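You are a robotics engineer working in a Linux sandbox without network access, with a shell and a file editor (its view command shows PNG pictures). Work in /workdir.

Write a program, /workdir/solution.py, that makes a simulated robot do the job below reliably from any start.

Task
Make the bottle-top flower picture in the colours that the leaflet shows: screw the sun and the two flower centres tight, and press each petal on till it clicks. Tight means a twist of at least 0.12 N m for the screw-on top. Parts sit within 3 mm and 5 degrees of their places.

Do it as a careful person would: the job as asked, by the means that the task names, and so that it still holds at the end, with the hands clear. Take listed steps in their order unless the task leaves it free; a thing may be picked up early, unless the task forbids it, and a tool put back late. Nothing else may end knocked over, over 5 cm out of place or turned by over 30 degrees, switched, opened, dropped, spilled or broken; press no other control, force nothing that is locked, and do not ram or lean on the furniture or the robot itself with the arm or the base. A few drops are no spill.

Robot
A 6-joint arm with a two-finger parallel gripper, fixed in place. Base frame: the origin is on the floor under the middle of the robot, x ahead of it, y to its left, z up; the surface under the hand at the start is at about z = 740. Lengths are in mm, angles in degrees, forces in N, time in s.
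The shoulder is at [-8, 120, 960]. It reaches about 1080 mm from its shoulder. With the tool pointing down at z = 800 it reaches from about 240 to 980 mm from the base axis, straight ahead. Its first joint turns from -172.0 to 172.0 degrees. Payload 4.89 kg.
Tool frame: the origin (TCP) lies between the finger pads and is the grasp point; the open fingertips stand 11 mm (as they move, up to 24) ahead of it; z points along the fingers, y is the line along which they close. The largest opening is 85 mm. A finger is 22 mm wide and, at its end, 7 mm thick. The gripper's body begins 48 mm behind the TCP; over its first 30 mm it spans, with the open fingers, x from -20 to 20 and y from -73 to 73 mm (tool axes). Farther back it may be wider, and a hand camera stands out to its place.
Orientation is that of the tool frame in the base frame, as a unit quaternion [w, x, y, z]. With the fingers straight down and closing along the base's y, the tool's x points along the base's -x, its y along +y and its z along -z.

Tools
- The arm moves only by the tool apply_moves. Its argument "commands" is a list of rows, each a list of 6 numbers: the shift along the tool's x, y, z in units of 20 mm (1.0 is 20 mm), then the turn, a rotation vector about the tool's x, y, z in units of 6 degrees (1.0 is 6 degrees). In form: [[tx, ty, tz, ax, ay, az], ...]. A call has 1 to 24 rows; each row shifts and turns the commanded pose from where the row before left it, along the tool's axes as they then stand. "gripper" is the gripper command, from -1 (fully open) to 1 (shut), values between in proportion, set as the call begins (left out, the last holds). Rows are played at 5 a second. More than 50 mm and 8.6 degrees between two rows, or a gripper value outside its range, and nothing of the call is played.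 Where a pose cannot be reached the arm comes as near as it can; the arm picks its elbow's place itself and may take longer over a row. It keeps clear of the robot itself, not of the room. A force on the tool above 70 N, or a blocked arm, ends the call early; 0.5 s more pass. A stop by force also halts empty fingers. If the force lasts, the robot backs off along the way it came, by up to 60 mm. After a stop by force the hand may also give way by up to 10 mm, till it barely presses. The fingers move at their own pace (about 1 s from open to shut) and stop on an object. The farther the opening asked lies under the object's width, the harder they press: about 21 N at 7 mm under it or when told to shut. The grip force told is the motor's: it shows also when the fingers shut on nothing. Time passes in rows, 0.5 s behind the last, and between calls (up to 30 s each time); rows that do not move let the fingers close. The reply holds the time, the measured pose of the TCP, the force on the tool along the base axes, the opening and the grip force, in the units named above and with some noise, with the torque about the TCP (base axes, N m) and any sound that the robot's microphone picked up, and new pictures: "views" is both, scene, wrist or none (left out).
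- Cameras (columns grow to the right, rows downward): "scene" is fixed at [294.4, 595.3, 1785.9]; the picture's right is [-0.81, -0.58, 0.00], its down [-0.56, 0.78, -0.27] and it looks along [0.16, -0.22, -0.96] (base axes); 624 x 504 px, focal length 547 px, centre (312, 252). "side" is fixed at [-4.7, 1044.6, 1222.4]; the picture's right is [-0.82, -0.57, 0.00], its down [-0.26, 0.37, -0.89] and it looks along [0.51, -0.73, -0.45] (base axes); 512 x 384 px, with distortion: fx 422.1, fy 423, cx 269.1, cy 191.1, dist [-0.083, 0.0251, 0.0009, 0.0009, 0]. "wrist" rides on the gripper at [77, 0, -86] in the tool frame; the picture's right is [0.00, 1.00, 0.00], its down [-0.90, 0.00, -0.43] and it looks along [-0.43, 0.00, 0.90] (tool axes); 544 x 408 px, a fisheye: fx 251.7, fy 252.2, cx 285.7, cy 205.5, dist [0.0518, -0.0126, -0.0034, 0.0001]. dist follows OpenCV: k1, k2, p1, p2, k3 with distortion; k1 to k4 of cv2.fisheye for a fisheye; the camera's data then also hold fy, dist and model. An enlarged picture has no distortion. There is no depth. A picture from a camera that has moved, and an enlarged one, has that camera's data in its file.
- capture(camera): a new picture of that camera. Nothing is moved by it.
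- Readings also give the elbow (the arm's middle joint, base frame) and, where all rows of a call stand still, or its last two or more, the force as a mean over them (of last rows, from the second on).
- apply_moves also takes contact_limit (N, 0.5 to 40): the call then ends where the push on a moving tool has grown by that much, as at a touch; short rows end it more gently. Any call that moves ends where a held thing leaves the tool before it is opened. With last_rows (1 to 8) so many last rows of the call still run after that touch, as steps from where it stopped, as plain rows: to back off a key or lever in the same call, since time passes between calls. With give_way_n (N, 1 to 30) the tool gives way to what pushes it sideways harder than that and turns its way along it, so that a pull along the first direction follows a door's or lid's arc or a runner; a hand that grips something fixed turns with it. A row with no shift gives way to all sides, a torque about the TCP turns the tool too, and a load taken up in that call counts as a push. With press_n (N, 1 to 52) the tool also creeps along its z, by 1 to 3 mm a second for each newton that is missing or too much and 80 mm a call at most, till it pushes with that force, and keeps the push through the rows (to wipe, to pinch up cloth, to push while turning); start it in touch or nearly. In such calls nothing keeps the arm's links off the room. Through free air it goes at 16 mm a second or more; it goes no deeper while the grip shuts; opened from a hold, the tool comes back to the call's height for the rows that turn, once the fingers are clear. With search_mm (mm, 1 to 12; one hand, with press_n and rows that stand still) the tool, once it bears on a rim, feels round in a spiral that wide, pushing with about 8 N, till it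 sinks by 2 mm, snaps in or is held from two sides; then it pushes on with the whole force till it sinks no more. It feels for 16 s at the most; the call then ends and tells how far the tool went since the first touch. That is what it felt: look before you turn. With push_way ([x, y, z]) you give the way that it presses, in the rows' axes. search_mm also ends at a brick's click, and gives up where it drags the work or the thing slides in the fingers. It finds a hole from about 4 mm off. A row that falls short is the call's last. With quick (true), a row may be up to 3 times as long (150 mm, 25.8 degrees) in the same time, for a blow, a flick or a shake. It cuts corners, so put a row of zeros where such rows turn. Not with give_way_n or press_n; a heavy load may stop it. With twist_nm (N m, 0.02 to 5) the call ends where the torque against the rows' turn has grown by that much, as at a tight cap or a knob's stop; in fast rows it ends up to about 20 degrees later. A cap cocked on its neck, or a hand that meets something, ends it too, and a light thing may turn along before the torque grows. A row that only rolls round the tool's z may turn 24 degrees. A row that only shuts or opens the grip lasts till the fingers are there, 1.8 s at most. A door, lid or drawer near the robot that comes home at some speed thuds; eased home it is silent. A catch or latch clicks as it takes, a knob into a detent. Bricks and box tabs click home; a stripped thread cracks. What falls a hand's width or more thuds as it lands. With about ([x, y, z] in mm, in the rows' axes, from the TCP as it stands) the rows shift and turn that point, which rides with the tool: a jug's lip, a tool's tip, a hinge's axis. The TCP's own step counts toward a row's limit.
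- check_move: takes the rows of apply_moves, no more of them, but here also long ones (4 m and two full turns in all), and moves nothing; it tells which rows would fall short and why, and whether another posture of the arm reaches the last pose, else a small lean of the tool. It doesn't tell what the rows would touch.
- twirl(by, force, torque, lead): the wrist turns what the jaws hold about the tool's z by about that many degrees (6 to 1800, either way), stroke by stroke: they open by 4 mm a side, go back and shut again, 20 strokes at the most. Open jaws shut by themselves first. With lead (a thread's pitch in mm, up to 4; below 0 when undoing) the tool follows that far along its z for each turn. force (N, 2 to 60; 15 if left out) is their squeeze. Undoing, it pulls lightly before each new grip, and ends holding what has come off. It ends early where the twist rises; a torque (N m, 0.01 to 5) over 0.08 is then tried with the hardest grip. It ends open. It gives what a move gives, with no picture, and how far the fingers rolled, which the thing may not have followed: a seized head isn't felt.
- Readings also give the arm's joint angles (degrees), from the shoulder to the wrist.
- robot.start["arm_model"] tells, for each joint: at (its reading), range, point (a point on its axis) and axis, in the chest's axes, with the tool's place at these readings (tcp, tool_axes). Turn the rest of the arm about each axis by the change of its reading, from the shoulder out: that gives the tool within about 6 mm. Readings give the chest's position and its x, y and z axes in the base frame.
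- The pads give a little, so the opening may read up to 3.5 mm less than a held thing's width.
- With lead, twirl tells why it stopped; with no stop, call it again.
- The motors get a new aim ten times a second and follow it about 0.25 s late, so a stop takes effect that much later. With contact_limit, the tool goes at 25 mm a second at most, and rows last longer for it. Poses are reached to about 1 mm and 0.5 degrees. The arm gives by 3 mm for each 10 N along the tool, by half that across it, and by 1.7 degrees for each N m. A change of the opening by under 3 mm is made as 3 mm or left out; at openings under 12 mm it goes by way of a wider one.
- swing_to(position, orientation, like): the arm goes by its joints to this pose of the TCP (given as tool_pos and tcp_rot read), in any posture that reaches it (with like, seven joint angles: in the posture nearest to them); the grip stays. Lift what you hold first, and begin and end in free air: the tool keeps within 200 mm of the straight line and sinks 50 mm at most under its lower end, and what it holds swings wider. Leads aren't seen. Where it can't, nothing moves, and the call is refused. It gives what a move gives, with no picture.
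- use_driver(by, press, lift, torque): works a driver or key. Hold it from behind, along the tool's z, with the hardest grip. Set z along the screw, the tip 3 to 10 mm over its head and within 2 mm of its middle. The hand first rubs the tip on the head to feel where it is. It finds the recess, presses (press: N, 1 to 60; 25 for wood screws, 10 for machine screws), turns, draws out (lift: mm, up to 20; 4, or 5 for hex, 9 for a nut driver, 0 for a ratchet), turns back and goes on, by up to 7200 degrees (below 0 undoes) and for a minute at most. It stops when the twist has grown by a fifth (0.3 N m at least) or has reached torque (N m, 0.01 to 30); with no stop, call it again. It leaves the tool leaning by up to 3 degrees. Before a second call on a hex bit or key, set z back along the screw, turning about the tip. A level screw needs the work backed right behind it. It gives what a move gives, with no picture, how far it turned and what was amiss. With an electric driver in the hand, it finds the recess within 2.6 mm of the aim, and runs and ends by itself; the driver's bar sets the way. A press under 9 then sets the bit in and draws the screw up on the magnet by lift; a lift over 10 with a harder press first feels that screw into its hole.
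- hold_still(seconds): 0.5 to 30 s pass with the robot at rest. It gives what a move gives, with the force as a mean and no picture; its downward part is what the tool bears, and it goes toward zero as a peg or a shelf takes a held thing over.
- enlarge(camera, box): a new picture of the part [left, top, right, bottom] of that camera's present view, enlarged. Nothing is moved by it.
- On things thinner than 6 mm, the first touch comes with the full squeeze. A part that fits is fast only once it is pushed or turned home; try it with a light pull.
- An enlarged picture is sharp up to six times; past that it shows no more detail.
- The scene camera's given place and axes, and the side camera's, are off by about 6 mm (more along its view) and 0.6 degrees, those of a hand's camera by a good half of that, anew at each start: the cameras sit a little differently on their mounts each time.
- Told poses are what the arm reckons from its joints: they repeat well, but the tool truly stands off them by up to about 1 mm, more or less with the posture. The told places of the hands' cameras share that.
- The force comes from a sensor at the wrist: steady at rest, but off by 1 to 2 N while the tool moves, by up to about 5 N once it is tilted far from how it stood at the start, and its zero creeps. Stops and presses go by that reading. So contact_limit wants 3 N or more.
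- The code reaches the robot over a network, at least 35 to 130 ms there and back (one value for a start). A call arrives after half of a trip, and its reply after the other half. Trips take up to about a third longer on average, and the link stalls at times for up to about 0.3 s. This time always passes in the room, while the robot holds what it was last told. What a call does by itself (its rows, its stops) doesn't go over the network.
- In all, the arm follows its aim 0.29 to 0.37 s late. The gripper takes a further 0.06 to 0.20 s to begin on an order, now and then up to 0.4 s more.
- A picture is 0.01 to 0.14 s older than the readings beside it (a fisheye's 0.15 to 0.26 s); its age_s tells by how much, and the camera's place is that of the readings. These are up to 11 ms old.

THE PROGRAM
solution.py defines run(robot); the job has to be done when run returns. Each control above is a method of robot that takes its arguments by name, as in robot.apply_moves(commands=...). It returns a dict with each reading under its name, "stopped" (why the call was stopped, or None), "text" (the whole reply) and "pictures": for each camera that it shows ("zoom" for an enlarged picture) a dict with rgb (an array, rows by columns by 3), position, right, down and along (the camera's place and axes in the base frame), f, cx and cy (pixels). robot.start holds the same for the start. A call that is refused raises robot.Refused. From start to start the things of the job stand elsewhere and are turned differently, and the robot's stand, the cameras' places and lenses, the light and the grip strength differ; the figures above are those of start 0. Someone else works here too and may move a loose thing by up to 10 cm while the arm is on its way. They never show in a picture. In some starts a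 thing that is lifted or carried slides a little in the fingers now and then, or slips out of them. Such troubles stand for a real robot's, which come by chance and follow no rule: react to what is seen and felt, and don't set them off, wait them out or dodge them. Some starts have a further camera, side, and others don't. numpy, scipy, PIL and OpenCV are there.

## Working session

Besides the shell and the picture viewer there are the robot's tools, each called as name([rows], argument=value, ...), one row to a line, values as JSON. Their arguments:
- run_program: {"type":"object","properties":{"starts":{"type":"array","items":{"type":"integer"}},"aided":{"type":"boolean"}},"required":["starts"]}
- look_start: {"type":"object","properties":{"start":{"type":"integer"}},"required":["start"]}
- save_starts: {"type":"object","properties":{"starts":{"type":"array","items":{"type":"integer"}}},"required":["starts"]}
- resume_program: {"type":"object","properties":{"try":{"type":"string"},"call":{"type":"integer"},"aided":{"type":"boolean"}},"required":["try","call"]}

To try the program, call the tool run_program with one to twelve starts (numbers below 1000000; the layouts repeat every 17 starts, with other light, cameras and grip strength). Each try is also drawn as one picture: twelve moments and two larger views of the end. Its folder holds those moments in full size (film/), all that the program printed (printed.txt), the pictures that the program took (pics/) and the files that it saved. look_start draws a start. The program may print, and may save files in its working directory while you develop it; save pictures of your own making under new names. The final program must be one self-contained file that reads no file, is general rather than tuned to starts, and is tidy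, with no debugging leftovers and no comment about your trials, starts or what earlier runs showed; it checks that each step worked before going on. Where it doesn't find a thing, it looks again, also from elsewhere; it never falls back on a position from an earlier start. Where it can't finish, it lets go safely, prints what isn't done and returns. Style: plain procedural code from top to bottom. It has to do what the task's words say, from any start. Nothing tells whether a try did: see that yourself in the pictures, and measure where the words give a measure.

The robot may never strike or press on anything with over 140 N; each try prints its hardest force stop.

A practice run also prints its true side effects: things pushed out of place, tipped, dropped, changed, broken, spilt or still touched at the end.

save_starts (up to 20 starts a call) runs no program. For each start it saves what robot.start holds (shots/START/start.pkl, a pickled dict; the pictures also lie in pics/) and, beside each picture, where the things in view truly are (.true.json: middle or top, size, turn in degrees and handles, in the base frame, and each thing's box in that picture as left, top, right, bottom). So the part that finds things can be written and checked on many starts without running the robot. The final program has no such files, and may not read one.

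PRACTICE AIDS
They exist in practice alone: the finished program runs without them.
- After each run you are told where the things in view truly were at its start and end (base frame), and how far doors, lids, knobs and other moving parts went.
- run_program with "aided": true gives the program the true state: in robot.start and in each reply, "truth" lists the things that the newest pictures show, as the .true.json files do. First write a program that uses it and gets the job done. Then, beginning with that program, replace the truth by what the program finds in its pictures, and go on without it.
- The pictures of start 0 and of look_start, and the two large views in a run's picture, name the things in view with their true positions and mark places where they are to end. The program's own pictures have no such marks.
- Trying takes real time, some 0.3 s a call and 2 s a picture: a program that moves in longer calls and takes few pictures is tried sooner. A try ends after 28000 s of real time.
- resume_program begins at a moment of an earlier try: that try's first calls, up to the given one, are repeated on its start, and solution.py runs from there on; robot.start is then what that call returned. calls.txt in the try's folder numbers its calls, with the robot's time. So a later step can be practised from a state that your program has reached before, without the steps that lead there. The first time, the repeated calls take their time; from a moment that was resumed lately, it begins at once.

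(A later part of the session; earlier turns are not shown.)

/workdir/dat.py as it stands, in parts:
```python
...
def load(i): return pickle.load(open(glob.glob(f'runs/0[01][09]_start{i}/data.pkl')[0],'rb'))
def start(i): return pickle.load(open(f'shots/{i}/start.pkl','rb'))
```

```bash
cd /workdir && cat src/c_leaflet.py src/d_arm.py
```

```text
# ---------------------------------------------------------------- the leaflet

def on_leaflet(leaflet, points):
    """Base coordinates of points (up, left) of the leaflet's face, from the middle of its lower edge."""
    rise, recede = heading(LEAFLET_LEAN)
    return at_height(from_frame(leaflet, points * [recede, 1.0]), TABLE_Z + points[..., 0] * rise)


def locate_leaflet(pic, board):
    """The leaflet's frame, from the line between its paper and the table; None if that isn't clear."""
    paper = has_colour(pic["hsv"], "white", 0.4).astype(np.float32) - has_colour(pic["hsv"], "table", 0.1)
    rim = np.array([(0.0, y, 1, 0) for y in np.linspace(-195, 195, 14)]
                   + [(up, side * LEAFLET_HALF_WIDTH, 0, -side) for side in (1, -1) for up in range(15, 80, 12)])
    probes = np.array([[rim[:, :2] + sign * gap * rim[:, 2:] for gap in (4.0, 11.0)] for sign in (1, -1)])
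    best = np.array([BOARD_HALF[0] + 110.0, 0.0, 0.0])
    for step, span in (((10.0, 14.0, 3.0), (10, 14, 8)), ((2.5, 3.0, 0.6), (4, 5, 4))):
        trials = best + step * np.array(list(itertools.product(*[range(-n, n + 1) for n in span])))
        frames = np.c_[from_frame(board, trials[:, :2]), board[2] + trials[:, 2]]
        seen = sample(paper, project(pic, [on_leaflet(frame, probes).reshape(-1, 3) for frame in frames]))
        seen = seen.reshape(len(frames), 2, 2, -1)
        contrast = np.minimum(seen[:, 0], -seen[:, 1]).mean(1)
        winner = contrast.sum(1).argmax()
        best = trials[winner]
    lower, left, right = (part.mean() for part in np.split(contrast[winner], [14, 20]))
    return frames[winner] if lower > 0.45 and max(left, right) > 0.45 else None


def read_leaflet(pic, leaflet):
    """The colour of each place in a finished picture on the leaflet; None if none is wholly in view."""
    grid = np.stack(np.meshgrid(np.arange(0, 290, 0.5), np.arange(-210, 210, 0.5), indexing="ij"), -1)
    face = colour_at(pic, project(pic, on_leaflet(leaflet, grid)))
    paper = np.median(np.r_[face[has_colour(face, "white", 0.3), 2], 1.0])
    masks = np.array([has_colour(face, colour, paper * (0.75 if colour == "white" else 0.2))
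                      for colour in TOP_COLOURS])
    dots = []
    for mask in masks[np.array(TOP_COLOURS) != "white"].astype(np.uint8):
        _, _, stats, middles = cv2.connectedComponentsWithStats(
            cv2.morphologyEx(mask, cv2.MORPH_OPEN, np.ones((7, 7), np.uint8)))
        dots += [middle[::-1] for middle, area in zip(middles, stats[:, 4]) if 100 < area < 1100]
    dots = np.array(dots).reshape(-1, 2)
    left, right = NECKS, NECKS + 5
    fits = []
    for a, b in itertools.permutations(dots, 2):
        scale = np.linalg.norm(a - b) / np.linalg.norm(PLACES[left] - PLACES[right])
        angle = wrap(bearing(a - b) - bearing(PLACES[left] - PLACES[right]))
        if not 0.45 < scale < 1.3 or abs(angle) > 15:
            continue
        spots = from_frame([*a, angle], scale * (PLACES - PLACES[left]))
        for _ in range(3):
            gaps = np.linalg.norm(spots[:, None] - dots, axis=2) / scale
            near = gaps.min(1) < 17.0
            terms = at_height(PLACES, 1.0)
            if near.sum() >= 6:
                spots = terms @ np.linalg.lstsq(terms[near], dots[gaps.argmin(1)][near], rcond=None)[0]
        if np.sum(gaps.min(1) < 7.0) >= len(PLACES) - 3:
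            fits.append((np.median(gaps.min(1)), scale, spots))
    for _, scale, spots in sorted(fits, key=lambda fit: fit[0]):
        patches = spots[:, None] + scale * np.vstack([r * NORMALS for r in (2.0, 5.0, 8.0)])
        rows, columns = np.clip(patches, 0, np.array(face.shape[:2]) - 1).astype(int).transpose(2, 0, 1)
        votes = masks[:, rows, columns].mean(2)
        if votes.max(0).min() > 0.6:
            return [TOP_COLOURS[k] for k in votes.argmax(0)]
    return None


# ---------------------------------------------------------------- the arm
# A pose is (x, y, z, yaw, pitch) of the tool. At pitch 0 the fingers point down; they always
# close along a level line.

def rotation_of(poses):
    return Rotation.from_euler("ZY", np.asarray(poses)[..., 3:] + [0.0, 180.0], degrees=True).as_matrix()


def backed_off(poses, distance):
    """The poses drawn back along the fingers."""
    return np.concatenate([poses[..., :3] - distance * rotation_of(poses)[..., 2], poses[..., 3:]], -1)


def base_angle(poses):
    out = (backed_off(poses, TOOL_LENGTH)[..., :3] - SHOULDER).T
    return bearing(out) - np.degrees(np.arcsin(np.minimum(WRIST_ASIDE / np.hypot(out[0], out[1]), 1.0)))


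def unwound(pose):
    """The pose with its yaw counted the way that the last joint can turn."""
    pose = np.array(pose, float)
    pose[3] = base_angle(pose) + wrap(pose[3] - base_angle(pose))
    return pose


def clearance(job, poses):
    """Room that hand and wrist have at each pose; far below zero where the arm can't take it."""
    axes = rotation_of(poses)
    left = at_height(heading(base_angle(poses) + 90.0).T, 0.0)
    link = np.cross(axes[..., 2], left)
    link /= np.linalg.norm(link, axis=1, keepdims=True)
    roll = bearing([-(link * axes[..., 0]).sum(1), (link * axes[..., 1]).sum(1)])
    joint = backed_off(poses, TOOL_LENGTH)[:, :3] - WRIST_LINK * link
    forearm = joint - WRIST_ASIDE * left
    reach = np.linalg.norm(forearm - SHOULDER, axis=1)
    wrist = np.stack([joint, (joint + forearm) / 2, forearm - 20 * left, 0.88 * forearm + 0.12 * SHOULDER], 1)
    hand = poses[:, None, :3] + np.einsum("nij,kj->nki", axes, HAND[:, :3])
    points, radii = np.concatenate([hand, wrist], 1), np.r_[HAND[:, 3], [55.0] * 4]
    height = points[..., 2] - TABLE_Z
    room = [(height - radii - 16.0)[:, FINGER_BALLS:],
            np.linalg.norm(hand[..., :2] - SHOULDER[:2], axis=2) - HAND[:, 3] - BASE_RADIUS]
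    if job.board is not None:
        beside = (np.abs(to_frame(job.board, points[..., :2])) - BOARD_HALF).max(2)
        room.append((np.maximum(beside, height - 37.0) - radii)[:, FINGER_BALLS:])
    if job.leaflet is not None:
        ahead, aside = to_frame(job.leaflet, points[..., :2]).transpose(2, 0, 1)
        rise, recede = heading(LEAFLET_LEAN)
        gaps = np.array([np.maximum(height * recede - ahead * rise, height - LEAFLET_HEIGHT),
                         np.abs(aside) - LEAFLET_HALF_WIDTH])
        room.append(np.hypot(*np.maximum(gaps, 0.0)) + np.minimum(gaps.max(0), 0.0) - radii)
        room.append(LEAFLET_DEPTH + 40.0 - ahead - radii)
    possible = (reach > ARM_REACH[0]) & (reach < ARM_REACH[1]) & (np.abs(roll) < ROLL_LIMIT)
    return np.where(possible, np.concatenate(room, 1).min(1), -1000.0)


def line(start, goal, step=40.0):
    """Poses along the straight way to a goal, one for each row."""
    count = max(np.linalg.norm(goal[:3] - start[:3]) / step, np.abs(goal[3:] - start[3:]).sum() / 7.5, 1.0)
    return np.linspace(start, goal, int(np.ceil(count)) + 1)[1:]


def ways_out(job, pose):
    """The pose, and poses that lie higher or nearer the robot, where there is more room."""
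    inward = [-heading(bearing(pose[:2] - SHOULDER[:2]))]
    if job.leaflet is not None:
        inward.append(-heading(job.leaflet[2]))
    shifts = [(0, 0, up) for up in (0, 80, 230)]
    shifts += [(*(far * way), up) for way in inward for far in (70, 150, 260) for up in (0, 80)]
    if job.board is not None:
        shifts.append((*(from_frame(job.board, (-60.0, 0.0)) - pose[:2]), 40))
    return [unwound(pose + [*shift, 0, 0]) for shift in shifts]


def find_route(job, start, goal):
    """The shortest of some simple ways between two poses that keeps clear of everything."""
    needed = min(15.0, clearance(job, np.array([start, goal])).min() - 1.5)
    routes = [[start, a, b, goal] for a in ways_out(job, start) for b in ways_out(job, goal)]
    routes.sort(key=lambda stops: np.linalg.norm(np.diff(stops, axis=0)[:, :3], axis=1).sum())
    for stops in routes:
        legs = [(a, b) for a, b in zip(stops, stops[1:]) if np.abs(a - b).max() > 1e-6] or [(start, goal)]
        if clearance(job, np.vstack([line(a, b, 12.0) for a, b in legs])).min() >= max(needed, -100.0):
            return np.vstack([line(a, b) for a, b in legs])
    raise Setback("no clear way for the arm")


def plan_grip(job, foot, place, obstacles, pitches):
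    """The pose with most room in which the fingers hold a top that stands on the point foot."""
    angles = np.array(list(itertools.product(np.arange(-180.0, 180.0, 3.0), pitches)))
    poses = np.c_[np.zeros((len(angles), 3)), angles]
    axes, lean = rotation_of(poses), np.abs(angles[:, 1])
    edge = axes[..., 0] * np.sign(axes[:, 2, :1])
    tips = foot + edge * [1, 1, 0] * np.minimum(lean / 5.0, 9.0)[:, None]
    tips[:, 2] += np.where(lean > 0, 2.0 + FINGER_HALF_WIDTH * edge[:, 2], TIP_RISE[place])
    poses[:, :3] = tips - FINGER_LENGTH * axes[..., 2]
    room = np.min([clearance(job, backed_off(poses, far)) for far in (0.0, 30.0, APPROACH)], axis=0)
    gap = np.full(len(poses), 99.0)
    if len(obstacles):
        along = np.abs(heading(angles[:, 0]).T @ (obstacles - foot[:2]).T)
        across = np.abs(heading(angles[:, 0] + 90.0).T @ (obstacles - foot[:2]).T)
        gap = np.maximum(along - FINGER_HALF_WIDTH - 12.0 * np.tan(np.radians(lean))[:, None],
                         across - TOP_RADIUS[place] - PLAY - FINGER_THICKNESS).min(1)
    score = (np.minimum(room, 25.0) + 3.0 * np.minimum(room, 8.0) + 4.0 * np.minimum(gap, 6.0)
             - 0.5 * lean - 15.0 * (lean > 0) - 0.02 * np.abs(wrap(angles[:, 0] - job.pose[3]))
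             - 0.04 * np.abs(wrap(angles[:, 0] - base_angle(poses))))
    if room[score.argmax()] < -10.0:
        raise Setback("the top is out of reach")
    return unwound(poses[score.argmax()])


# ---------------------------------------------------------------- moving and looking

def note(job, reply):
    """Take in a reply's readings."""
    w, x, y, z = reply["tcp_rot"]
    job.position, job.rotation = np.array(reply["tool_pos"]), Rotation.from_quat([x, y, z, w]).as_matrix()
    job.width = reply["grip_width"]
    job.snapped |= "snap" in str(reply.get("heard"))
    trace(job, reply)  # DEV


def measured_pose(job):
    yaw = bearing(job.rotation[:, 1]) - 90.0
    pitch = bearing([-job.rotation[2, 2], -job.rotation[:2, 2] @ heading(yaw)])
    return unwound([*job.position, yaw, pitch])


def take_over(job):
    """Count the next rows from where the tool stands."""
    job.aim, job.pose = (job.position, job.rotation), measured_pose(job)


def play(job, path, **options):
    """Move through some poses. Returns why the arm stopped early, or None."""
    rows, (position, rotation) = [], job.aim
    for pose, axes in zip(path, rotation_of(path)):
        spin = Rotation.from_matrix(rotation.T @ axes).as_rotvec(degrees=True)
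        rows.append([*((pose[:3] - position) @ rotation / 20.0).tolist(), *(spin / 6.0).tolist()])
        position, rotation = pose[:3], axes
    rows.append(STILL)
    for first in range(0, len(rows), 24):
        reply = job.robot.apply_moves(commands=rows[first:first + 24], **options)
        note(job, reply)
        if reply["stopped"]:
            take_over(job)
            return reply["stopped"]
    if np.linalg.norm(job.position - position) > 5.0:
        take_over(job)
        return "the arm fell short"
    # The readings scatter round the commanded pose, so they correct it a little at a time.
    spin = Rotation.from_matrix(rotation.T @ job.rotation).as_rotvec(degrees=True)
    job.aim, job.pose = (position + 0.3 * (job.position - position), rotation @ turn(0.3 * spin)), path[-1]
    return None


def jaws(opening):
    return float(np.clip(1.0 - 2.0 * opening / 85.0, -1.0, 1.0))


def set_jaws(job, opening):
    note(job, job.robot.apply_moves(commands=[STILL], gripper=jaws(opening)))


def travel(job, goal, **options):
    """Go to a pose through free air."""
    stopped = play(job, find_route(job, job.pose, unwound(goal)), **options)
    if stopped:
        raise Setback(stopped)


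def feel_to(job, goal, limit=4.0):
    """Go straight to a pose, slowly. Returns whether the tool met something on the way."""
    stopped = play(job, line(job.pose, goal, 5.0), contact_limit=limit)
    if stopped and "force" not in stopped:
        raise Setback(stopped)
    return bool(stopped)


def withdraw(job, distance):
    """Draw the tool back along the fingers."""
    stopped = play(job, line(job.pose, backed_off(job.pose, distance), 20.0))
    if stopped:
        raise Setback(stopped)


def wide_view(job):
    return remount(develop(job.robot.capture(camera="wrist")["pictures"]["wrist"], job.white), job.mount)


def scene_view(job):
    return develop(job.robot.capture(camera="scene")["pictures"]["scene"], job.scene_white)


def close_up(job, points):
    """An enlarged picture of the hand camera that takes in some points."""
    pixels = project(job.lens, (points - job.position) @ job.rotation)
    size = np.array(job.lens["rgb"].shape[1::-1])
    half = np.clip(np.ptp(pixels, axis=0).max() / 2, 45.0, size.min() / 2 - 1)
    middle = np.clip((pixels.min(0) + pixels.max(0)) / 2, half, size - half)
    reply = job.robot.enlarge(camera="wrist", box=np.r_[middle - half, middle + half].astype(int).tolist())
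    return remount(develop(reply["pictures"]["zoom"], job.white), job.mount)


def disc(middle, radius, z):
    return at_height(middle + radius * RING, z)


def lookout(job, spot, yaw, height=1060.0):
    """A pose high up from which the hand camera sees a spot of the table, leaning out if need be."""
    for pitch in (0.0, -10.0, -20.0, -30.0):
        back = (height - TABLE_Z) * np.tan(np.radians(-pitch))
        pose = unwound([*(spot - back * heading(yaw)), height, yaw, pitch])
        if clearance(job, pose[None])[0] > 15.0:
            return pose
    return None
```

```bash
cd /workdir && cat src/e_job.py; cat off.py; cat rep.sh
```

```text
# ---------------------------------------------------------------- getting to know the table

def find_board(job):
    """Find the board with the fixed camera, or else by looking round with the hand camera."""
    spots = [SHOULDER[:2] + far * heading(angle) for far in (520.0, 720.0) for angle in (0, 35, 70, -35, -70)]
    for spot in [None] + spots:
        pose = None if spot is None else lookout(job, spot, bearing(spot - SHOULDER[:2]), 1100.0)
        if pose is not None:
            travel(job, pose)
        frame, count = max((match_board(view(job), job.filled) for view in (scene_view, wide_view)),
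                           key=lambda match: match[1])
        if count >= 7:
            job.board = frame
            return
    raise Setback("the board is nowhere to be seen")


def overview(job):
    """Look down on the board and its surroundings. Returns the picture."""
    pose = lookout(job, from_frame(job.board, (-70.0, 0.0)), job.board[2])
    if pose is not None:
        travel(job, pose)
    pic = wide_view(job)
    frame, count = match_board(pic, job.filled, job.board)
    if count < 7:
        find_board(job)
        raise Setback("the board isn't where it was")
    job.board = frame
    spot_tops(job, pic)
    return pic


def flower_view(job, flower, yaw):
    """The pose from which a flower is seen beside what the fingers hold."""
    return np.array([*(from_frame(job.board, FLOWERS[flower]) + 45.0 * heading(yaw)), VIEW_Z, yaw, 0.0])


def calibrate(job):
    """Measure how the hand camera truly sits, from pictures of the pegs."""
    travel(job, [*from_frame(job.board, (20.0, 28.0)), 920.0, job.board[2], 0.0], gripper=jaws(85.0))
    pic = close_up(job, disc(from_frame(job.board, FLOWERS.mean(0)), 135.0, BOARD_Z))
    frame, count = match_board(pic, job.filled, job.board)
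    if count < 7:
        raise Setback("the board isn't where it was")
    job.board, job.white = frame, board_white(pic, frame)
    pics = [develop(pic, job.white)]
    for flower, yaw in ((0, 70.0), (1, -70.0), (1, 0.0)):
        travel(job, flower_view(job, flower, job.board[2] + yaw))
        pics.append(close_up(job, disc(from_frame(job.board, FLOWERS[flower]), 68.0, BOARD_Z)))
    fit, shares = fit_outlines(
        lambda x: [s for pic in pics for s in board_solids(remount(pic, x[3:]), x[:3], job.filled)],
        [*frame, 0, 0, 0, 0, 0, 0], np.array([20, 20, 5, 3, 3, 6, 0.4, 0.4, 0.4]), (8.0, 5.0, 2.5, 1.0, 1.0))
    fitting = (shares.reshape(len(pics), -1) > 0.55).sum(1)
    trace(job, "calibrate", fit, fitting)  # DEV
    if fitting.min() < 4:
        raise Setback("the pictures of the pegs don't agree")
    job.board, job.mount = fit[:3], fit[3:]


def find_leaflet(job):
    """Find where the leaflet stands, and note the loose tops that are in view."""
    for shift in ((70.0, 0.0), (110.0, 120.0), (110.0, -120.0), (-30.0, 0.0)):
        pose = lookout(job, from_frame(job.board, shift), job.board[2])
        if pose is None:
            continue
        travel(job, pose, gripper=jaws(0.0))
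        pic = wide_view(job)
        spot_tops(job, pic)
        job.leaflet = locate_leaflet(pic, job.board)
        trace(job, "leaflet", job.leaflet)  # DEV
        if job.leaflet is not None:
            return
    raise Setback("the leaflet is nowhere to be seen")


def read_colours(job):
    """Read the finished picture on the leaflet."""
    for up, left in ((60.0, -130.0), (60.0, 0.0), (60.0, 130.0), (180.0, -100.0), (180.0, 100.0)):
        travel(job, [*from_frame(job.leaflet, (-95.0, left)), 825.0 + up, job.leaflet[2], -48.0], gripper=jaws(85.0))
        pic = close_up(job, on_leaflet(job.leaflet, np.array([up, left]) + 105.0 * RING))
        job.colours = read_leaflet(pic, job.leaflet)
        if job.colours:
            print("The leaflet shows:", ", ".join(job.colours))
            return
    raise Setback("the leaflet can't be read")


def prepare(job):
    if job.board is None:
        find_board(job)
    overview(job)
    if not job.mount.any():
        calibrate(job)
    find_leaflet(job)
    read_colours(job)


# ---------------------------------------------------------------- finding and taking tops

def on_board(job, spot, margin=0.0):
    return (np.abs(to_frame(job.board, spot)) < BOARD_HALF + margin).all(-1)


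def loose_tops(job, pic, colour, place):
    """Feet of the things in a picture that look like loose tops of a colour."""
    profile = top_profile(place)
    feet = [np.array([*spot, TABLE_Z]) for spot in find_blobs(pic, colour, profile, TABLE_Z)
            if not on_board(job, spot)
            and has_colour(colour_at(pic, project(pic, disc(spot, 30.0, TABLE_Z))), "table", 0.1).mean() > 0.35]
    fixed = from_frame(job.board, PLACES[list(job.filled)])
    feet += [np.array([*spot, BOARD_Z]) for spot in find_blobs(pic, colour, profile, BOARD_Z)
             if on_board(job, spot) and (np.linalg.norm(fixed - spot, axis=1) > 20.0).all()]
    return [foot for foot in feet if np.linalg.norm(pic["position"] - foot) < 2.6 * (pic["position"] - foot)[2]]


def forget(job, colour, spot):
    job.loose = [(c, foot) for c, foot in job.loose if c != colour or np.linalg.norm(foot[:2] - spot[:2]) > 28.0]


def spot_tops(job, pic, board_too=True):
    """Note the loose tops in a picture."""
    for colour in TOP_COLOURS:
        for place in (0, NECKS):
            for foot in loose_tops(job, pic, colour, place):
                if board_too or foot[2] == TABLE_Z:
                    forget(job, colour, foot)
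                    job.loose.append((colour, foot))


def search_top(job, place):
    """Roughly where a top for a place lies. Looks again, from ever more sides, while none is known."""
    colour = job.colours[place]
    for look in ["here", *SURVEY, "scene", None]:
        feet = [foot for c, foot in job.loose if c == colour
                and all(c != other or np.linalg.norm(foot - spot) > 25.0 for other, spot in job.refused)]
        if feet:
            return min(feet, key=lambda foot: np.linalg.norm(foot[:2] - job.board[:2]))
        if look == "here":
            spot_tops(job, wide_view(job))
        elif look == "scene":
            spot_tops(job, scene_view(job), board_too=False)
        elif look:
            spot = from_frame(job.board, look)
            pose = lookout(job, spot, bearing(spot - SHOULDER[:2]))
            if pose is not None:
                travel(job, pose, gripper=jaws(85.0))
                spot_tops(job, wide_view(job))
    job.refused = []
    raise Setback(f"no loose {colour} top is to be seen")


def measure_top(pic, foot, colour, place, reaches):
    """The foot of a top, from its outline; None if the outline isn't that of a top lying flat."""
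    fit, shares = fit_outlines(lambda x: [(pic, solid(top_profile(place), [*x, foot[2]]), colour)],
                               foot[:2], 20.0, reaches)
    trace(None, "top", colour, fit, fit - foot[:2], shares)  # DEV
    return np.array([*fit, foot[2]]) if shares[0] > 0.6 else None


def board_obstacles(job, foot):
    """Points on the rims of the places near a top on the board."""
    spots = from_frame(job.board, PLACES)
    return np.vstack([spot + radius * NORMALS for spot, radius in zip(spots, TOP_RADIUS)
                      if np.linalg.norm(spot - foot[:2]) > 8.0])


def table_obstacles(pic, foot, place):
    """Points round a top where the picture doesn't show bare table."""
    spots = foot[:2] + np.vstack([r * RING for r in np.arange(TOP_RADIUS[place] + 3, TOP_RADIUS[place] + 26, 2.0)])
    pixels = project(pic, at_height(spots, TABLE_Z))
    own = project(pic, solid([(r + 2.5, h) for r, h in top_profile(place)], foot))
    beside = ((pixels @ NORMALS.T) > (own @ NORMALS.T).max(0)).any(1)
    bare = cv2.medianBlur(has_colour(pic["hsv"], "table", 0.08).astype(np.uint8), 13)
    return spots[beside & inside(pic, pixels) & (sample(bare, pixels) == 0)]


def take_top(job, place):
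    """Pick up a top for a place."""
    colour, opening = job.colours[place], 2 * (TOP_RADIUS[place] + PLAY)
    rough = search_top(job, place)
    forget(job, colour, rough)
    job.refused.append((colour, rough))
    grip = plan_grip(job, rough, place, [], PITCHES)
    travel(job, backed_off(grip, APPROACH), gripper=jaws(opening))
    pic = close_up(job, disc(rough[:2], 62.0, rough[2]))
    feet = sorted(loose_tops(job, pic, colour, place), key=lambda foot: np.linalg.norm(foot - rough))
    foot = measure_top(pic, feet[0], colour, place, (5.0, 2.5, 1.0)) if feet else None
    if foot is None:
        raise Setback(f"no {colour} top lies where one seemed to be")
    job.refused.pop()
    job.loose.append((colour, rough))
    forget(job, colour, foot)

    obstacles = table_obstacles(pic, foot, place) if foot[2] == TABLE_Z else board_obstacles(job, foot)
    grip = plan_grip(job, foot, place, obstacles, PITCHES)
    trace(job, "grip", grip, len(obstacles), clearance(job, grip[None]))  # DEV
    travel(job, backed_off(grip, APPROACH))
    if feel_to(job, backed_off(grip, 24.0)):
        raise Setback("something is in the fingers' way")
    near = measure_top(close_up(job, disc(foot[:2], 32.0, foot[2] + 6.0)), foot, colour, place, (3.0, 1.5, 1.0))
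    if near is None:
        raise Setback(f"the {colour} top has been moved")
    grip[:3] += near - foot + job.pose[:3] - job.position
    if feel_to(job, grip) and np.linalg.norm(job.position - grip[:3]) > 2.5:
        raise Setback("something is in the fingers' way")
    set_jaws(job, 0.0)
    if abs(job.width - 2 * TOP_RADIUS[place]) > 2.5:
        set_jaws(job, max(opening, job.width + 2 * PLAY))
        raise Setback(f"the fingers missed the {colour} top")
    job.held = SimpleNamespace(place=place, colour=colour, foot=(near - job.position) @ job.rotation,
                               pitch=grip[4])
    withdraw(job, APPROACH)


def free_spot(job):
    """A bare spot of the table near the board where the hand can work upright."""
    grid = from_frame(job.board, list(itertools.product(range(-260, 61, 20), range(-320, 321, 20))))
    grid = grid[~on_board(job, grid, 45.0)]
    poses = np.c_[grid, np.full(len(grid), TABLE_Z + 27.0), bearing((grid - SHOULDER[:2]).T), np.zeros(len(grid))]
    grid = grid[(clearance(job, poses) > 25.0) & (np.linalg.norm(grid - SHOULDER[:2], axis=1) < 820.0)]
    for view in (scene_view, wide_view, overview):
        pic = view(job)
        patches = at_height(grid[:, None] + np.vstack([r * NORMALS for r in range(5, 61, 8)]), TABLE_Z)
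        spots = grid[has_colour(colour_at(pic, project(pic, patches)), "table", 0.1).mean(1) > 0.98]
        if len(spots):
            return spots[np.argsort(np.linalg.norm(spots - job.position[:2], axis=1))]
    raise Setback("no bare spot on the table")


def put_down(job):
    """Set the held top down on a bare spot of the table, to take it afresh."""
    held = job.held
    yaws = job.pose[3] + np.array([0.0, 20.0, -20.0, 45.0, -45.0, 90.0, -90.0, 135.0, -135.0])
    for spot, yaw in itertools.product(free_spot(job), yaws):
        pose = np.array([0.0, 0.0, 0.0, yaw, held.pitch])
        pose[:3] = [*spot, TABLE_Z] - rotation_of(pose) @ held.foot
        if clearance(job, np.array([pose, backed_off(pose, APPROACH), pose + [0, 0, 60, 0, 0]])).min() > 5.0:
            break
    else:
        raise Setback("no room to set the top down")
    travel(job, pose + [0, 0, 60, 0, 0])
    feel_to(job, job.pose - [0, 0, 66, 0, 0], 3.0)
    set_jaws(job, job.width + 2 * PLAY)
    job.held = None
    job.loose.append((held.colour, np.array([*spot, TABLE_Z])))
    withdraw(job, APPROACH)


# ---------------------------------------------------------------- fitting tops

def refit_board(job, pic):
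    """Bring the board's frame up to date from a close picture of a flower. Returns whether that worked."""
    for start in (job.board, None):
        if start is None:
            start, count = match_board(pic, job.filled, job.board)
            if count < 4 or board_shift(start, job.board) > 25.0:
                return False
        fit, shares = fit_outlines(lambda x: board_solids(pic, x, job.filled), start, np.array([10.0, 10.0, 1.0]),
                                   (4.0, 2.0, 1.0))
        trace(job, "board", fit - job.board, np.round(shares, 1))  # DEV
        if np.sum(shares > 0.55) >= 4:
            job.board = fit
            return True
    return False


def measure_hold(job, pic):
    """Where the held top's foot is in the tool's frame; None if it has slid in the fingers."""
    held = job.held
    axes = job.rotation @ np.diag([1.0, -1.0, -1.0])

    def model(x):
        foot = job.position + job.rotation @ [x[0], x[1], held.foot[2]]
        return [(pic, solid(top_profile(held.place), foot, axes), held.colour)]

    fit, shares = fit_outlines(model, [held.foot[0], 0.0], np.array([3.0, 0.5]), (2.5, 1.2, 0.8))
    trace(job, "hold", held.foot, fit, shares)  # DEV
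    if shares[0] < 0.5 or abs(fit[0] - held.foot[0]) > 1.3:
        return None
    return np.array([*fit, held.foot[2]])


def seat_top(job, place):
    """Lower the held top onto its peg or neck. Returns the height of its lower rim there."""
    foot = np.array([*from_frame(job.board, PLACES[place]), SEAT_Z[place]])
    yaw = plan_grip(job, foot, place, board_obstacles(job, foot), [0.0])[3]
    flower = np.linalg.norm(FLOWERS - PLACES[place], axis=1).argmin()
    travel(job, flower_view(job, flower, yaw))
    pic = close_up(job, np.vstack([disc(from_frame(job.board, FLOWERS[flower]), 64.0, BOARD_Z),
                                   disc(job.position[:2], 26.0, job.position[2] - 12.0)]))
    hold = measure_hold(job, pic)
    if hold is None:
        raise Setback("the top has slid in the fingers")
    if not refit_board(job, pic):
        overview(job)
        raise Setback("the board has been moved")
    pose = np.array([0.0, 0.0, 0.0, job.pose[3], 0.0])
    pose[:3] = [*from_frame(job.board, PLACES[place]), BOARD_Z + 24.0] - rotation_of(pose) @ hold
    travel(job, pose)
    pose[:2] += from_frame(job.board, PLACES[place]) - (job.position + job.rotation @ hold)[:2]
    pose[2] -= 27.0
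    feel_to(job, pose, 4.0)
    rim = (job.position + job.rotation @ hold)[2]
    trace(job, "rim", rim, (job.position + job.rotation @ hold)[:2] - from_frame(job.board, PLACES[place]))  # DEV
    if rim > BOARD_Z + (10.0 if place < NECKS else 3.5):
        note(job, job.robot.apply_moves(commands=[STILL] * 2, press_n=8, search_mm=3))
        trace(job, "search", job.position)  # DEV
        note(job, job.robot.apply_moves(commands=[STILL] * 3, press_n=1))
        take_over(job)
        rim = (job.position + job.rotation @ hold)[2]
        trace(job, "rim again", rim, (job.position + job.rotation @ hold)[:2] - from_frame(job.board, PLACES[place]))  # DEV
    return rim


def touch_top(job, place):
    """Let go of a seated top and rest the shut fingertips on it. Returns the height of its face."""
    spot = from_frame(job.board, PLACES[place])
    set_jaws(job, 2 * (TOP_RADIUS[place] + PLAY))
    job.held = None
    withdraw(job, BOARD_Z + 52.0 - job.position[2])
    set_jaws(job, 0.0)
    feel_to(job, np.array([*spot, BOARD_Z + 30.0, job.pose[3], 0.0]))
    return job.position[2] - FINGER_LENGTH


def screw_on(job, place):
    """Screw the held top onto its neck till it is tight."""
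    rim = seat_top(job, place)
    if not BOARD_Z + 3.5 < rim < BOARD_Z + 10.0:
        raise Setback("the top didn't go onto its neck")
    for _ in range(2):
        reply = job.robot.twirl(by=900, force=15, torque=TIGHT, lead=3.0)
        note(job, reply)
        take_over(job)
        tight = "torque" in str(reply["stopped"])
        if tight:
            break
    face = touch_top(job, place)
    trace(job, "face", face)  # DEV
    withdraw(job, 40.0)
    if not tight or face > SEAT_Z[place] + TOP_HEIGHT[place] + 2.2:
        raise Setback("the top didn't screw down")


def press_on(job, place):
    """Put the held petal on its peg and press it till it clicks."""
    job.snapped = False
    if seat_top(job, place) > BOARD_Z + 4.0:
        raise Setback("the petal didn't go onto its peg")
    face = touch_top(job, place)
    trace(job, "face", face)  # DEV
    for force in (16, 24, 32, 42, 52):
        if not job.snapped:
            note(job, job.robot.apply_moves(commands=[STILL] * 5, press_n=force))
    note(job, job.robot.apply_moves(commands=[STILL] * 5, press_n=1))
    take_over(job)
    withdraw(job, 40.0)
    if not job.snapped:
        raise Setback("the petal didn't click")


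def recover(job):
    """After a setback: get the hand into free air, and empty."""
    if job.held and job.width < 10.0:
        job.held = None
    if job.position[2] < VIEW_Z - 10.0:
        withdraw(job, min(APPROACH, VIEW_Z - job.position[2]))
    if job.held:
        put_down(job)


def persist(job, step, tries, *arguments):
    """Do a step, and begin it anew after each setback. Returns whether it got done."""
    for attempt in range(tries):
        try:
            if attempt:
                recover(job)
            step(job, *arguments)
            return True
        except (Setback, job.robot.Refused) as trouble:
            print("Setback:", trouble)
            trace(job, "SETBACK", trouble, job.pose)  # DEV
    return False


def fill_place(job, place):
    take_top(job, place)
    if job.held.pitch:
        put_down(job)
        take_top(job, place)
    (screw_on if place < NECKS else press_on)(job, place)
    job.filled[place] = job.colours[place]


def run(robot):
    job = SimpleNamespace(robot=robot, board=None, leaflet=None, colours=None, white=None, scene_white=None,
                          mount=np.zeros(6), filled={}, loose=[], refused=[], held=None, snapped=False)
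    note(job, robot.start)
    take_over(job)
    lens = develop(robot.start["pictures"]["wrist"])
    job.lens = dict(lens, position=(lens["position"] - job.position) @ job.rotation,
                    axes=job.rotation.T @ lens["axes"])
    if not persist(job, prepare, 4):
        print("Not done: no top is fitted.")
        return
    for place in range(len(PLACES)):
        trace(job, "== place", place)  # DEV
        persist(job, fill_place, 8, place)
    persist(job, overview, 2)
    print("filled", job.filled)
import json,glob,os,re,builtins
_open=builtins.open
src=open('/workdir/vis.py').read().replace('LOG = open("trace.txt", "w")','import sys; LOG = sys.stdout')
exec(compile(src,'vis.py','exec'))
from geo import show
np.set_printoptions(precision=2,suppress=True,linewidth=200)
def raw(f):
    j=json.load(open(f[:-4]+'.json')); j=j.get('camera',j) if isinstance(j.get('camera'),dict) else j
    if j.get('dist') is not None: j['dist']=np.array(j['dist'],float)
    return dict(j,rgb=cv2.imread(f)[...,::-1].copy())
def pics(run,kind='*'): return sorted(glob.glob(f'/workdir/runs/{run}/pics/*_{kind}.png'))
def setup(run):
    t=open(f'/workdir/runs/{run}/trace.txt').read()
    x=np.array(re.search(r'calibrate \[(.*?)\]',t).group(1).split(),float)
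    p=develop(raw(pics(run,'zoom')[0])); white=board_white(p,x[:3])
    m=re.search(r'leaflet \[(.*?)\]',t)
    job=SimpleNamespace(board=x[:3],mount=x[3:],white=white,filled={},leaflet=np.array(m.group(1).split(),float) if m else None,loose=[],refused=[],pose=np.zeros(5))
    job.get=lambda f: remount(develop(raw(f),white),x[3:])
    return job
#!/bin/bash
# short report of runs with a given number
for d in /workdir/runs/$1_start*; do echo "## $(basename $d)"; grep -E -B${2:-2} "SETBACK|rim again" $d/trace.txt | cut -c1-190 | head -${3:-30}; done
```

```bash
cd /workdir && ls shots | tr '\n' ' '; echo; ls runs | tr '\n' ' '; echo; cat dat.py; cat t5lib.py | head -40; python3 - <<'E'
import json,glob
print(open(sorted(glob.glob('/workdir/shots/4/**/*.true.json',recursive=True))[0]).read()[:1500])
E
```

```text
0 1 10 11 12 13 14 15 16 2 3 4 5 6 7 8 9 
002_start0 003_start0 004_start0 005_start0 006_start0 007_start0 008_start0 009_start0 009_start1 009_start2 009_start3 009_start4 009_start5 009_start6 009_start7 009_start8 010_start10 010_start11 010_start12 010_start13 010_start14 010_start15 010_start16 010_start9 011_start1 012_start1 013_start1 014_start1 015_start0 015_start15 015_start2 015_start4 
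import pickle,glob,numpy as np
def load(i): return pickle.load(open(glob.glob(f'runs/0[01][09]_start{i}/data.pkl')[0],'rb'))
def start(i): return pickle.load(open(f'shots/{i}/start.pkl','rb'))
from vis import *
from dat import *
np.set_printoptions(precision=0,suppress=True,linewidth=200)
SHOULDER = np.array([60.0, 0.0, 960.0])
WRIST_ASIDE, WRIST_LINK, TOOL_LENGTH = 134.0, 100.0, 242.0
FING=np.array([(0,s*y,z,r) for s in (1,-1) for y,z,r in ((20,12,14),(24,-10,15),(37,-29,17),(45,-51,17),(53,-73,17))],float)
BODY=np.array([(0,0,-60,30),(0,0,-100,42),(0,0,-140,42),(0,0,-180,42),(0,0,-242,52),(0,0,-275,50),(84,0,-100,27),(55,0,-130,25)],float)
HAND=np.vstack([FING,BODY])
def rot(p): return Rotation.from_euler('ZYX',p[:,3:]+[0,180,0],degrees=True).as_matrix()
def ev(poses,leaflet):
    axes=rot(poses); along=axes[...,2]; wrist=poses[:,:3]-TOOL_LENGTH*along; out=(wrist-SHOULDER).T
    swing=bearing(out)-np.degrees(np.arcsin(np.minimum(WRIST_ASIDE/np.hypot(out[0],out[1]),1)))
    left=at_height(heading(swing+90).T,0.); link=np.cross(along,left); link/=np.linalg.norm(link,axis=1,keepdims=True)
    roll=np.degrees(np.arctan2((link*axes[...,1]).sum(1),-(link*axes[...,0]).sum(1)))
    k=wrist-WRIST_LINK*link; f=k-WRIST_ASIDE*left; reach=np.linalg.norm(f-SHOULDER,axis=1)
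    C=np.concatenate([poses[:,None,:3]+np.einsum('nij,kj->nki',axes,HAND[:,:3]),np.stack([k,(k+f)/2,f,f-30*left,f+.12*(SHOULDER-f)],1)],1)
    r=np.r_[HAND[:,3],[55]*5]
    q=to_frame(leaflet,C[...,:2]); h=C[...,2]-TABLE_Z; c,s=heading(LEAFLET_LEAN)
    d=np.max([h*s-q[...,0]*c,h-265,q[...,0]-193],0); e=np.abs(q[...,1])-210
    dist=np.hypot(np.maximum(d,0),np.maximum(e,0))+np.minimum(np.maximum(d,e),0)-r
    return reach,roll,dist.min(1),(h-r)[:,10:].min(1),(q[...,0]+r).max(1)
{"time_s": 0.0, "things": [{"name": "screw-on top", "centre": [488.0, 637.0, 747.0], "size": [30.0, 30.0, 15.0], "yaw": -21.0, "tilt": 0, "foot_top_z": [740.0, 755.0], "box": [472, 236, 488, 250]}, {"name": "screw-on top", "centre": [875.0, 52.0, 747.0], "size": [30.0, 30.0, 15.0], "yaw": 96.0, "tilt": 0, "foot_top_z": [740.0, 755.0], "box": [198, 434, 214, 451]}, {"name": "screw-on top", "centre": [683.0, 97.0, 747.0], "size": [38.0, 38.0, 15.0], "yaw": 9.0, "tilt": 0, "foot_top_z": [740.0, 755.0], "box": [217, 336, 236, 355]}, {"name": "press-on top", "centre": [428.0, 437.0, 746.0], "size": [30.0, 30.0, 12.0], "yaw": 112.0, "tilt": 0, "foot_top_z": [740.0, 752.0], "box": [377, 211, 392, 226]}, {"name": "press-on top", "centre": [585.0, 21.0, 746.0], "size": [30.0, 30.0, 12.0], "yaw": 91.0, "tilt": 0, "foot_top_z": [740.0, 752.0], "box": [182, 292, 198, 307]}, {"name": "press-on top", "centre": [728.0, 608.0, 746.0], "size": [30.0, 30.0, 12.0], "yaw": -176.0, "tilt": 0, "foot_top_z": [740.0, 752.0], "box": [468, 351, 484, 366]}, {"name": "press-on top", "centre": [496.0, 570.0, 746.0], "size": [30.0, 30.0, 12.0], "yaw": 49.0, "tilt": 0, "foot_top_z": [740.0, 752.0], "box": [442, 241, 457, 255]}, {"name": "press-on top", "centre": [605.0, 81.0, 746.0], "size": [30.0, 30.0, 12.0], "yaw": -20.0, "tilt":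 0, "foot_top_z": [740.0, 752.0], "box": [211, 301, 226, 315]}, {"name": "press-on top", "centre": [570.0, 578.0, 746.0], "size": [30.0, 30.0, 12.0], "yaw": 166.0, "tilt": 0, "f
```

save_starts(starts=[17,18,19,20,21,22,23,24,25,26,27,28,29,30,31,32,33])

```text
shots/17: start.pkl, pics/000_scene.true.json, pics/000_wrist.true.json, pics/000_side.true.json
shots/18: start.pkl, pics/000_scene.true.json, pics/000_wrist.true.json, pics/000_side.true.json
shots/19: start.pkl, pics/000_scene.true.json, pics/000_wrist.true.json, pics/000_side.true.json
shots/20: start.pkl, pics/000_scene.true.json, pics/000_wrist.true.json, pics/000_side.true.json
shots/21: start.pkl, pics/000_scene.true.json, pics/000_wrist.true.json, pics/000_side.true.json
shots/22: start.pkl, pics/000_scene.true.json, pics/000_wrist.true.json, pics/000_side.true.json
shots/23: start.pkl, pics/000_scene.true.json, pics/000_wrist.true.json, pics/000_side.true.json
shots/24: start.pkl, pics/000_scene.true.json, pics/000_wrist.true.json, pics/000_side.true.json
shots/25: start.pkl, pics/000_scene.true.json, pics/000_wrist.true.json, pics/000_side.true.json
shots/26: start.pkl, pics/000_scene.true.json, pics/000_wrist.true.json, pics/000_side.true.json
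shots/27: start.pkl, pics/000_scene.true.json, pics/000_wrist.true.json, pics/000_side.true.json
shots/28: start.pkl, pics/000_scene.true.json, pics/000_wrist.true.json, pics/000_side.true.json
shots/29: start.pkl, pics/000_scene.true.json, pics/000_wrist.true.json, pics/000_side.true.json
shots/30: start.pkl, pics/000_scene.true.json, pics/000_wrist.true.json, pics/000_side.true.json
shots/31: start.pkl, pics/000_scene.true.json, pics/000_wrist.true.json, pics/000_side.true.json
shots/32: start.pkl, pics/000_scene.true.json, pics/000_wrist.true.json, pics/000_side.true.json
shots/33: start.pkl, pics/000_scene.true.json, pics/000_wrist.true.json, pics/000_side.true.json
```

```bash
cd /workdir && python3 - <<'E'
import pickle,json,numpy as np
np.set_printoptions(precision=1,suppress=True,linewidth=200)
for i in list(range(0,34)):
    s=pickle.load(open(f'shots/{i}/start.pkl','rb'))
    t=json.load(open(f'shots/{i}/pics/000_scene.true.json'))['things']
    b=[x for x in t if 'top' not in x['name']]
    am=s['arm_model']
    j=am['joints'] if isinstance(am,dict) and 'joints' in am else am
    print(i,s['tool_pos'],s.get('chest position'),list(s['pictures']),[(x['name'][:5],x['centre'],x['yaw']) for x in b],len(t))
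print(am)
E
```

```text
0 [324.8, 306.6, 994.2] [-0.0, -0.0, 960.0] ['scene', 'wrist', 'side'] [('pictu', [598.0, 350.0, 757.0], -90.0)] 14
1 [554.6, 76.5, 1036.6] [-0.1, -0.1, 960.1] ['scene', 'wrist', 'side'] [('pictu', [698.0, 250.0, 757.0], -90.0)] 14
2 [360.0, 337.6, 1028.3] [-0.0, 0.2, 960.1] ['scene', 'wrist', 'side'] [('pictu', [698.0, 350.0, 757.0], -90.0)] 14
3 [500.6, 125.9, 1075.0] [0.0, 0.0, 960.0] ['scene', 'wrist', 'side'] [('pictu', [598.0, 350.0, 757.0], -90.0)] 14
4 [197.5, 588.9, 1009.9] [0.0, -0.1, 960.0] ['scene', 'wrist', 'side'] [] 13
5 [177.5, 593.8, 989.7] [-0.1, 0.2, 959.9] ['scene', 'wrist', 'side'] [] 13
6 [573.6, 90.2, 996.1] [0.0, 0.0, 960.1] ['scene', 'wrist', 'side'] [('pictu', [598.0, 250.0, 757.0], -90.0), ('flowe', [850.0, 248.0, 873.0], -91.0)] 15
7 [259.5, 377.7, 1018.0] [-0.1, -0.0, 959.9] ['scene', 'wrist', 'side'] [('pictu', [598.0, 300.0, 757.0], -90.0)] 14
8 [478.2, 207.2, 1062.3] [-0.0, -0.1, 960.0] ['scene', 'wrist', 'side'] [('pictu', [598.0, 400.0, 757.0], -90.0)] 14
9 [227.6, 388.8, 1054.9] [-0.1, -0.0, 960.0] ['scene', 'wrist', 'side'] [] 13
10 [291.5, 518.1, 1006.6] [-0.0, 0.1, 959.8] ['scene', 'wrist', 'side'] [('spind', [528.0, 710.0, 769.0], -90.0)] 14
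11 [534.7, -151.6, 1037.8] [0.0, -0.0, 960.1] ['scene', 'wrist', 'side'] [('pictu', [698.0, -200.0, 757.0], -90.0)] 14
12 [278.8, 335.6, 1029.0] [0.1, -0.0, 960.0] ['scene', 'wrist', 'side'] [('pictu', [598.0, 350.0, 757.0], -90.0)] 14
13 [521.3, -125.9, 1038.9] [0.0, 0.1, 960.1] ['scene', 'wrist', 'side'] [('spind', [734.0, -154.0, 769.0], -135.0), ('doubl', [837.0, -129.0, 755.0], -135.0)] 15
14 [507.3, 222.2, 1017.4] [0.0, -0.0, 959.9] ['scene', 'wrist', 'side'] [('pictu', [648.0, 350.0, 757.0], -90.0)] 14
15 [557.7, 64.1, 991.0] [-0.0, -0.0, 959.9] ['scene', 'wrist', 'side'] [('pictu', [598.0, 350.0, 757.0], -90.0), ('flowe', [832.0, 351.0, 873.0], -91.0)] 15
16 [560.7, -0.0, 1075.2] [-0.1, 0.1, 959.9] ['scene', 'wrist', 'side'] [('pictu', [748.0, -50.0, 757.0], -90.0)] 14
17 [409.3, 343.3, 1051.6] [0.0, 0.0, 960.0] ['scene', 'wrist', 'side'] [('pictu', [598.0, 350.0, 757.0], -90.0)] 14
18 [173.5, 546.8, 1069.2] [0.1, 0.2, 960.0] ['scene', 'wrist', 'side'] [] 13
19 [604.7, 23.5, 1065.9] [-0.1, 0.1, 960.0] ['scene', 'wrist', 'side'] [] 13
20 [480.7, 374.8, 1005.6] [-0.1, -0.2, 960.3] ['scene', 'wrist', 'side'] [('pictu', [598.0, 350.0, 757.0], -90.0), ('flowe', [852.0, 344.0, 873.0], -91.0)] 15
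21 [451.0, -9.7, 1008.1] [-0.1, -0.0, 960.1] ['scene', 'wrist', 'side'] [] 13
22 [360.5, 241.1, 1014.5] [0.1, -0.0, 959.9] ['scene', 'wrist', 'side'] [('pictu', [648.0, 300.0, 757.0], -90.0)] 14
23 [323.4, 404.3, 1028.4] [0.1, -0.1, 960.0] ['scene', 'wrist', 'side'] [('pictu', [598.0, 250.0, 757.0], -90.0), ('spind', [528.0, 660.0, 769.0], -90.0)] 15
24 [212.7, 562.6, 986.6] [0.1, 0.0, 959.9] ['scene', 'wrist', 'side'] [('spind', [528.0, 710.0, 769.0], -90.0)] 14
25 [478.5, 308.7, 1018.2] [0.0, -0.0, 959.9] ['scene', 'wrist', 'side'] [('pictu', [598.0, 400.0, 757.0], -90.0), ('flowe', [877.0, 350.0, 873.0], -91.0)] 15
26 [308.0, 425.3, 1063.3] [0.1, 0.1, 959.8] ['scene', 'wrist', 'side'] [('spind', [528.0, 660.0, 769.0], -90.0)] 14
27 [280.8, 578.6, 1025.3] [0.0, 0.0, 960.1] ['scene', 'wrist', 'side'] [('spind', [528.0, 710.0, 769.0], -90.0)] 14
28 [448.0, 192.5, 1032.6] [-0.0, 0.1, 960.0] ['scene', 'wrist', 'side'] [('spind', [628.0, 210.0, 769.0], -90.0), ('doubl', [683.0, 300.0, 755.0], -90.0), ('crank', [648.0, 420.0, 765.0], -90.0)] 16
29 [300.8, 556.0, 1002.1] [-0.2, -0.3, 960.0] ['scene', 'wrist', 'side'] [('spind', [528.0, 760.0, 769.0], -90.0), ('pictu', [598.0, 350.0, 757.0], -90.0)] 15
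30 [294.9, -531.9, 1076.9] [-0.1, 0.1, 960.0] ['scene', 'wrist', 'side'] [('pictu', [494.0, -494.0, 757.0], -135.0)] 14
31 [256.4, 466.8, 1049.0] [-0.1, -0.1, 960.1] ['scene', 'wrist', 'side'] [] 13
32 [560.8, -7.2, 1083.3] [-0.1, -0.1, 960.0] ['scene', 'wrist', 'side'] [] 13
33 [346.5, 418.4, 1029.8] [0.1, 0.1, 959.9] ['scene', 'wrist', 'side'] [('spind', [678.0, 360.0, 769.0], -90.0)] 14
{'at': [40.23, 1.89, 0.0, 104.84, 106.61, 89.98, 40.13], 'range': [[-170.0, 170.0], [-95.0, 112.0], [0.0, 0.0], [2.0, 164.0], [-66.0, 273.0], [-170.0, 170.0], [-175.0, 175.0]], 'point': [[60.0, 0.0, 0.0], [-29.1, 105.4, 0.0], [-29.1, 105.4, 0.0], [66.2, 14.4, 424.8], [352.8, 256.9, 311.9], [270.8, 353.8, 311.9], [346.9, 418.3, 211.7]], 'axis': [[0.0, 0.0, 1.0], [-0.6459, 0.7634, 0.0], [0.0, 0.0, 0.0], [-0.6459, 0.7634, 0.0], [0.6459, -0.7634, 0.0], [-0.7634, -0.6459, 0.0021], [-0.0018, -0.0011, -1.0]], 'slides': [False, False, False, False, False, False, False], 'tcp': [346.7, 418.2, 69.6], 'tool_axes': [[-1.0, -0.0017, 0.0018], [-0.0017, 1.0, -0.0011], [-0.0018, -0.0011, -1.0]]}
```

```bash
cd /workdir && python3 - <<'E'
import cv2,json,numpy as np
ims=[cv2.imread(f'shots/{i}/pics/000_scene.png') for i in (23,28,30,33,27,21)]
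ims=[cv2.resize(i,(624,504)) for i in ims]
cv2.imwrite('my/t.png',np.vstack([np.hstack(ims[:3]),np.hstack(ims[3:])]))
for i in (28,13,23):
  for k in ('scene','side','wrist'):
    t=json.load(open(f'shots/{i}/pics/000_{k}.true.json'))['things']
    print(i,k,[(x['name'],x['centre'],x['size']) for x in t if 'top' not in x['name']])
E
```

```text
28 scene [('spindle gear', [628.0, 210.0, 769.0], [40.0, 40.0, 58.0]), ('double gear', [683.0, 300.0, 755.0], [83.0, 83.0, 30.0]), ('crank gear', [648.0, 420.0, 765.0], [95.0, 95.0, 51.0])]
28 side [('spindle gear', [628.0, 210.0, 769.0], [40.0, 40.0, 58.0]), ('double gear', [683.0, 300.0, 755.0], [83.0, 83.0, 30.0]), ('crank gear', [648.0, 420.0, 765.0], [95.0, 95.0, 51.0])]
28 wrist [('spindle gear', [628.0, 210.0, 769.0], [40.0, 40.0, 58.0]), ('double gear', [683.0, 300.0, 755.0], [83.0, 83.0, 30.0]), ('crank gear', [648.0, 420.0, 765.0], [95.0, 95.0, 51.0])]
13 scene [('spindle gear', [734.0, -154.0, 769.0], [40.0, 40.0, 58.0]), ('double gear', [837.0, -129.0, 755.0], [83.0, 83.0, 30.0])]
13 side [('spindle gear', [734.0, -154.0, 769.0], [40.0, 40.0, 58.0]), ('double gear', [837.0, -129.0, 755.0], [83.0, 83.0, 30.0])]
13 wrist [('spindle gear', [734.0, -154.0, 769.0], [40.0, 40.0, 58.0]), ('double gear', [837.0, -129.0, 755.0], [83.0, 83.0, 30.0])]
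23 scene [('picture board', [598.0, 250.0, 757.0], [340.0, 220.0, 34.0]), ('spindle gear', [528.0, 660.0, 769.0], [40.0, 40.0, 58.0])]
23 side [('picture board', [598.0, 250.0, 757.0], [340.0, 220.0, 34.0]), ('spindle gear', [528.0, 660.0, 769.0], [40.0, 40.0, 58.0])]
23 wrist [('picture board', [598.0, 250.0, 757.0], [340.0, 220.0, 34.0]), ('spindle gear', [528.0, 660.0, 769.0], [40.0, 40.0, 58.0])]
```

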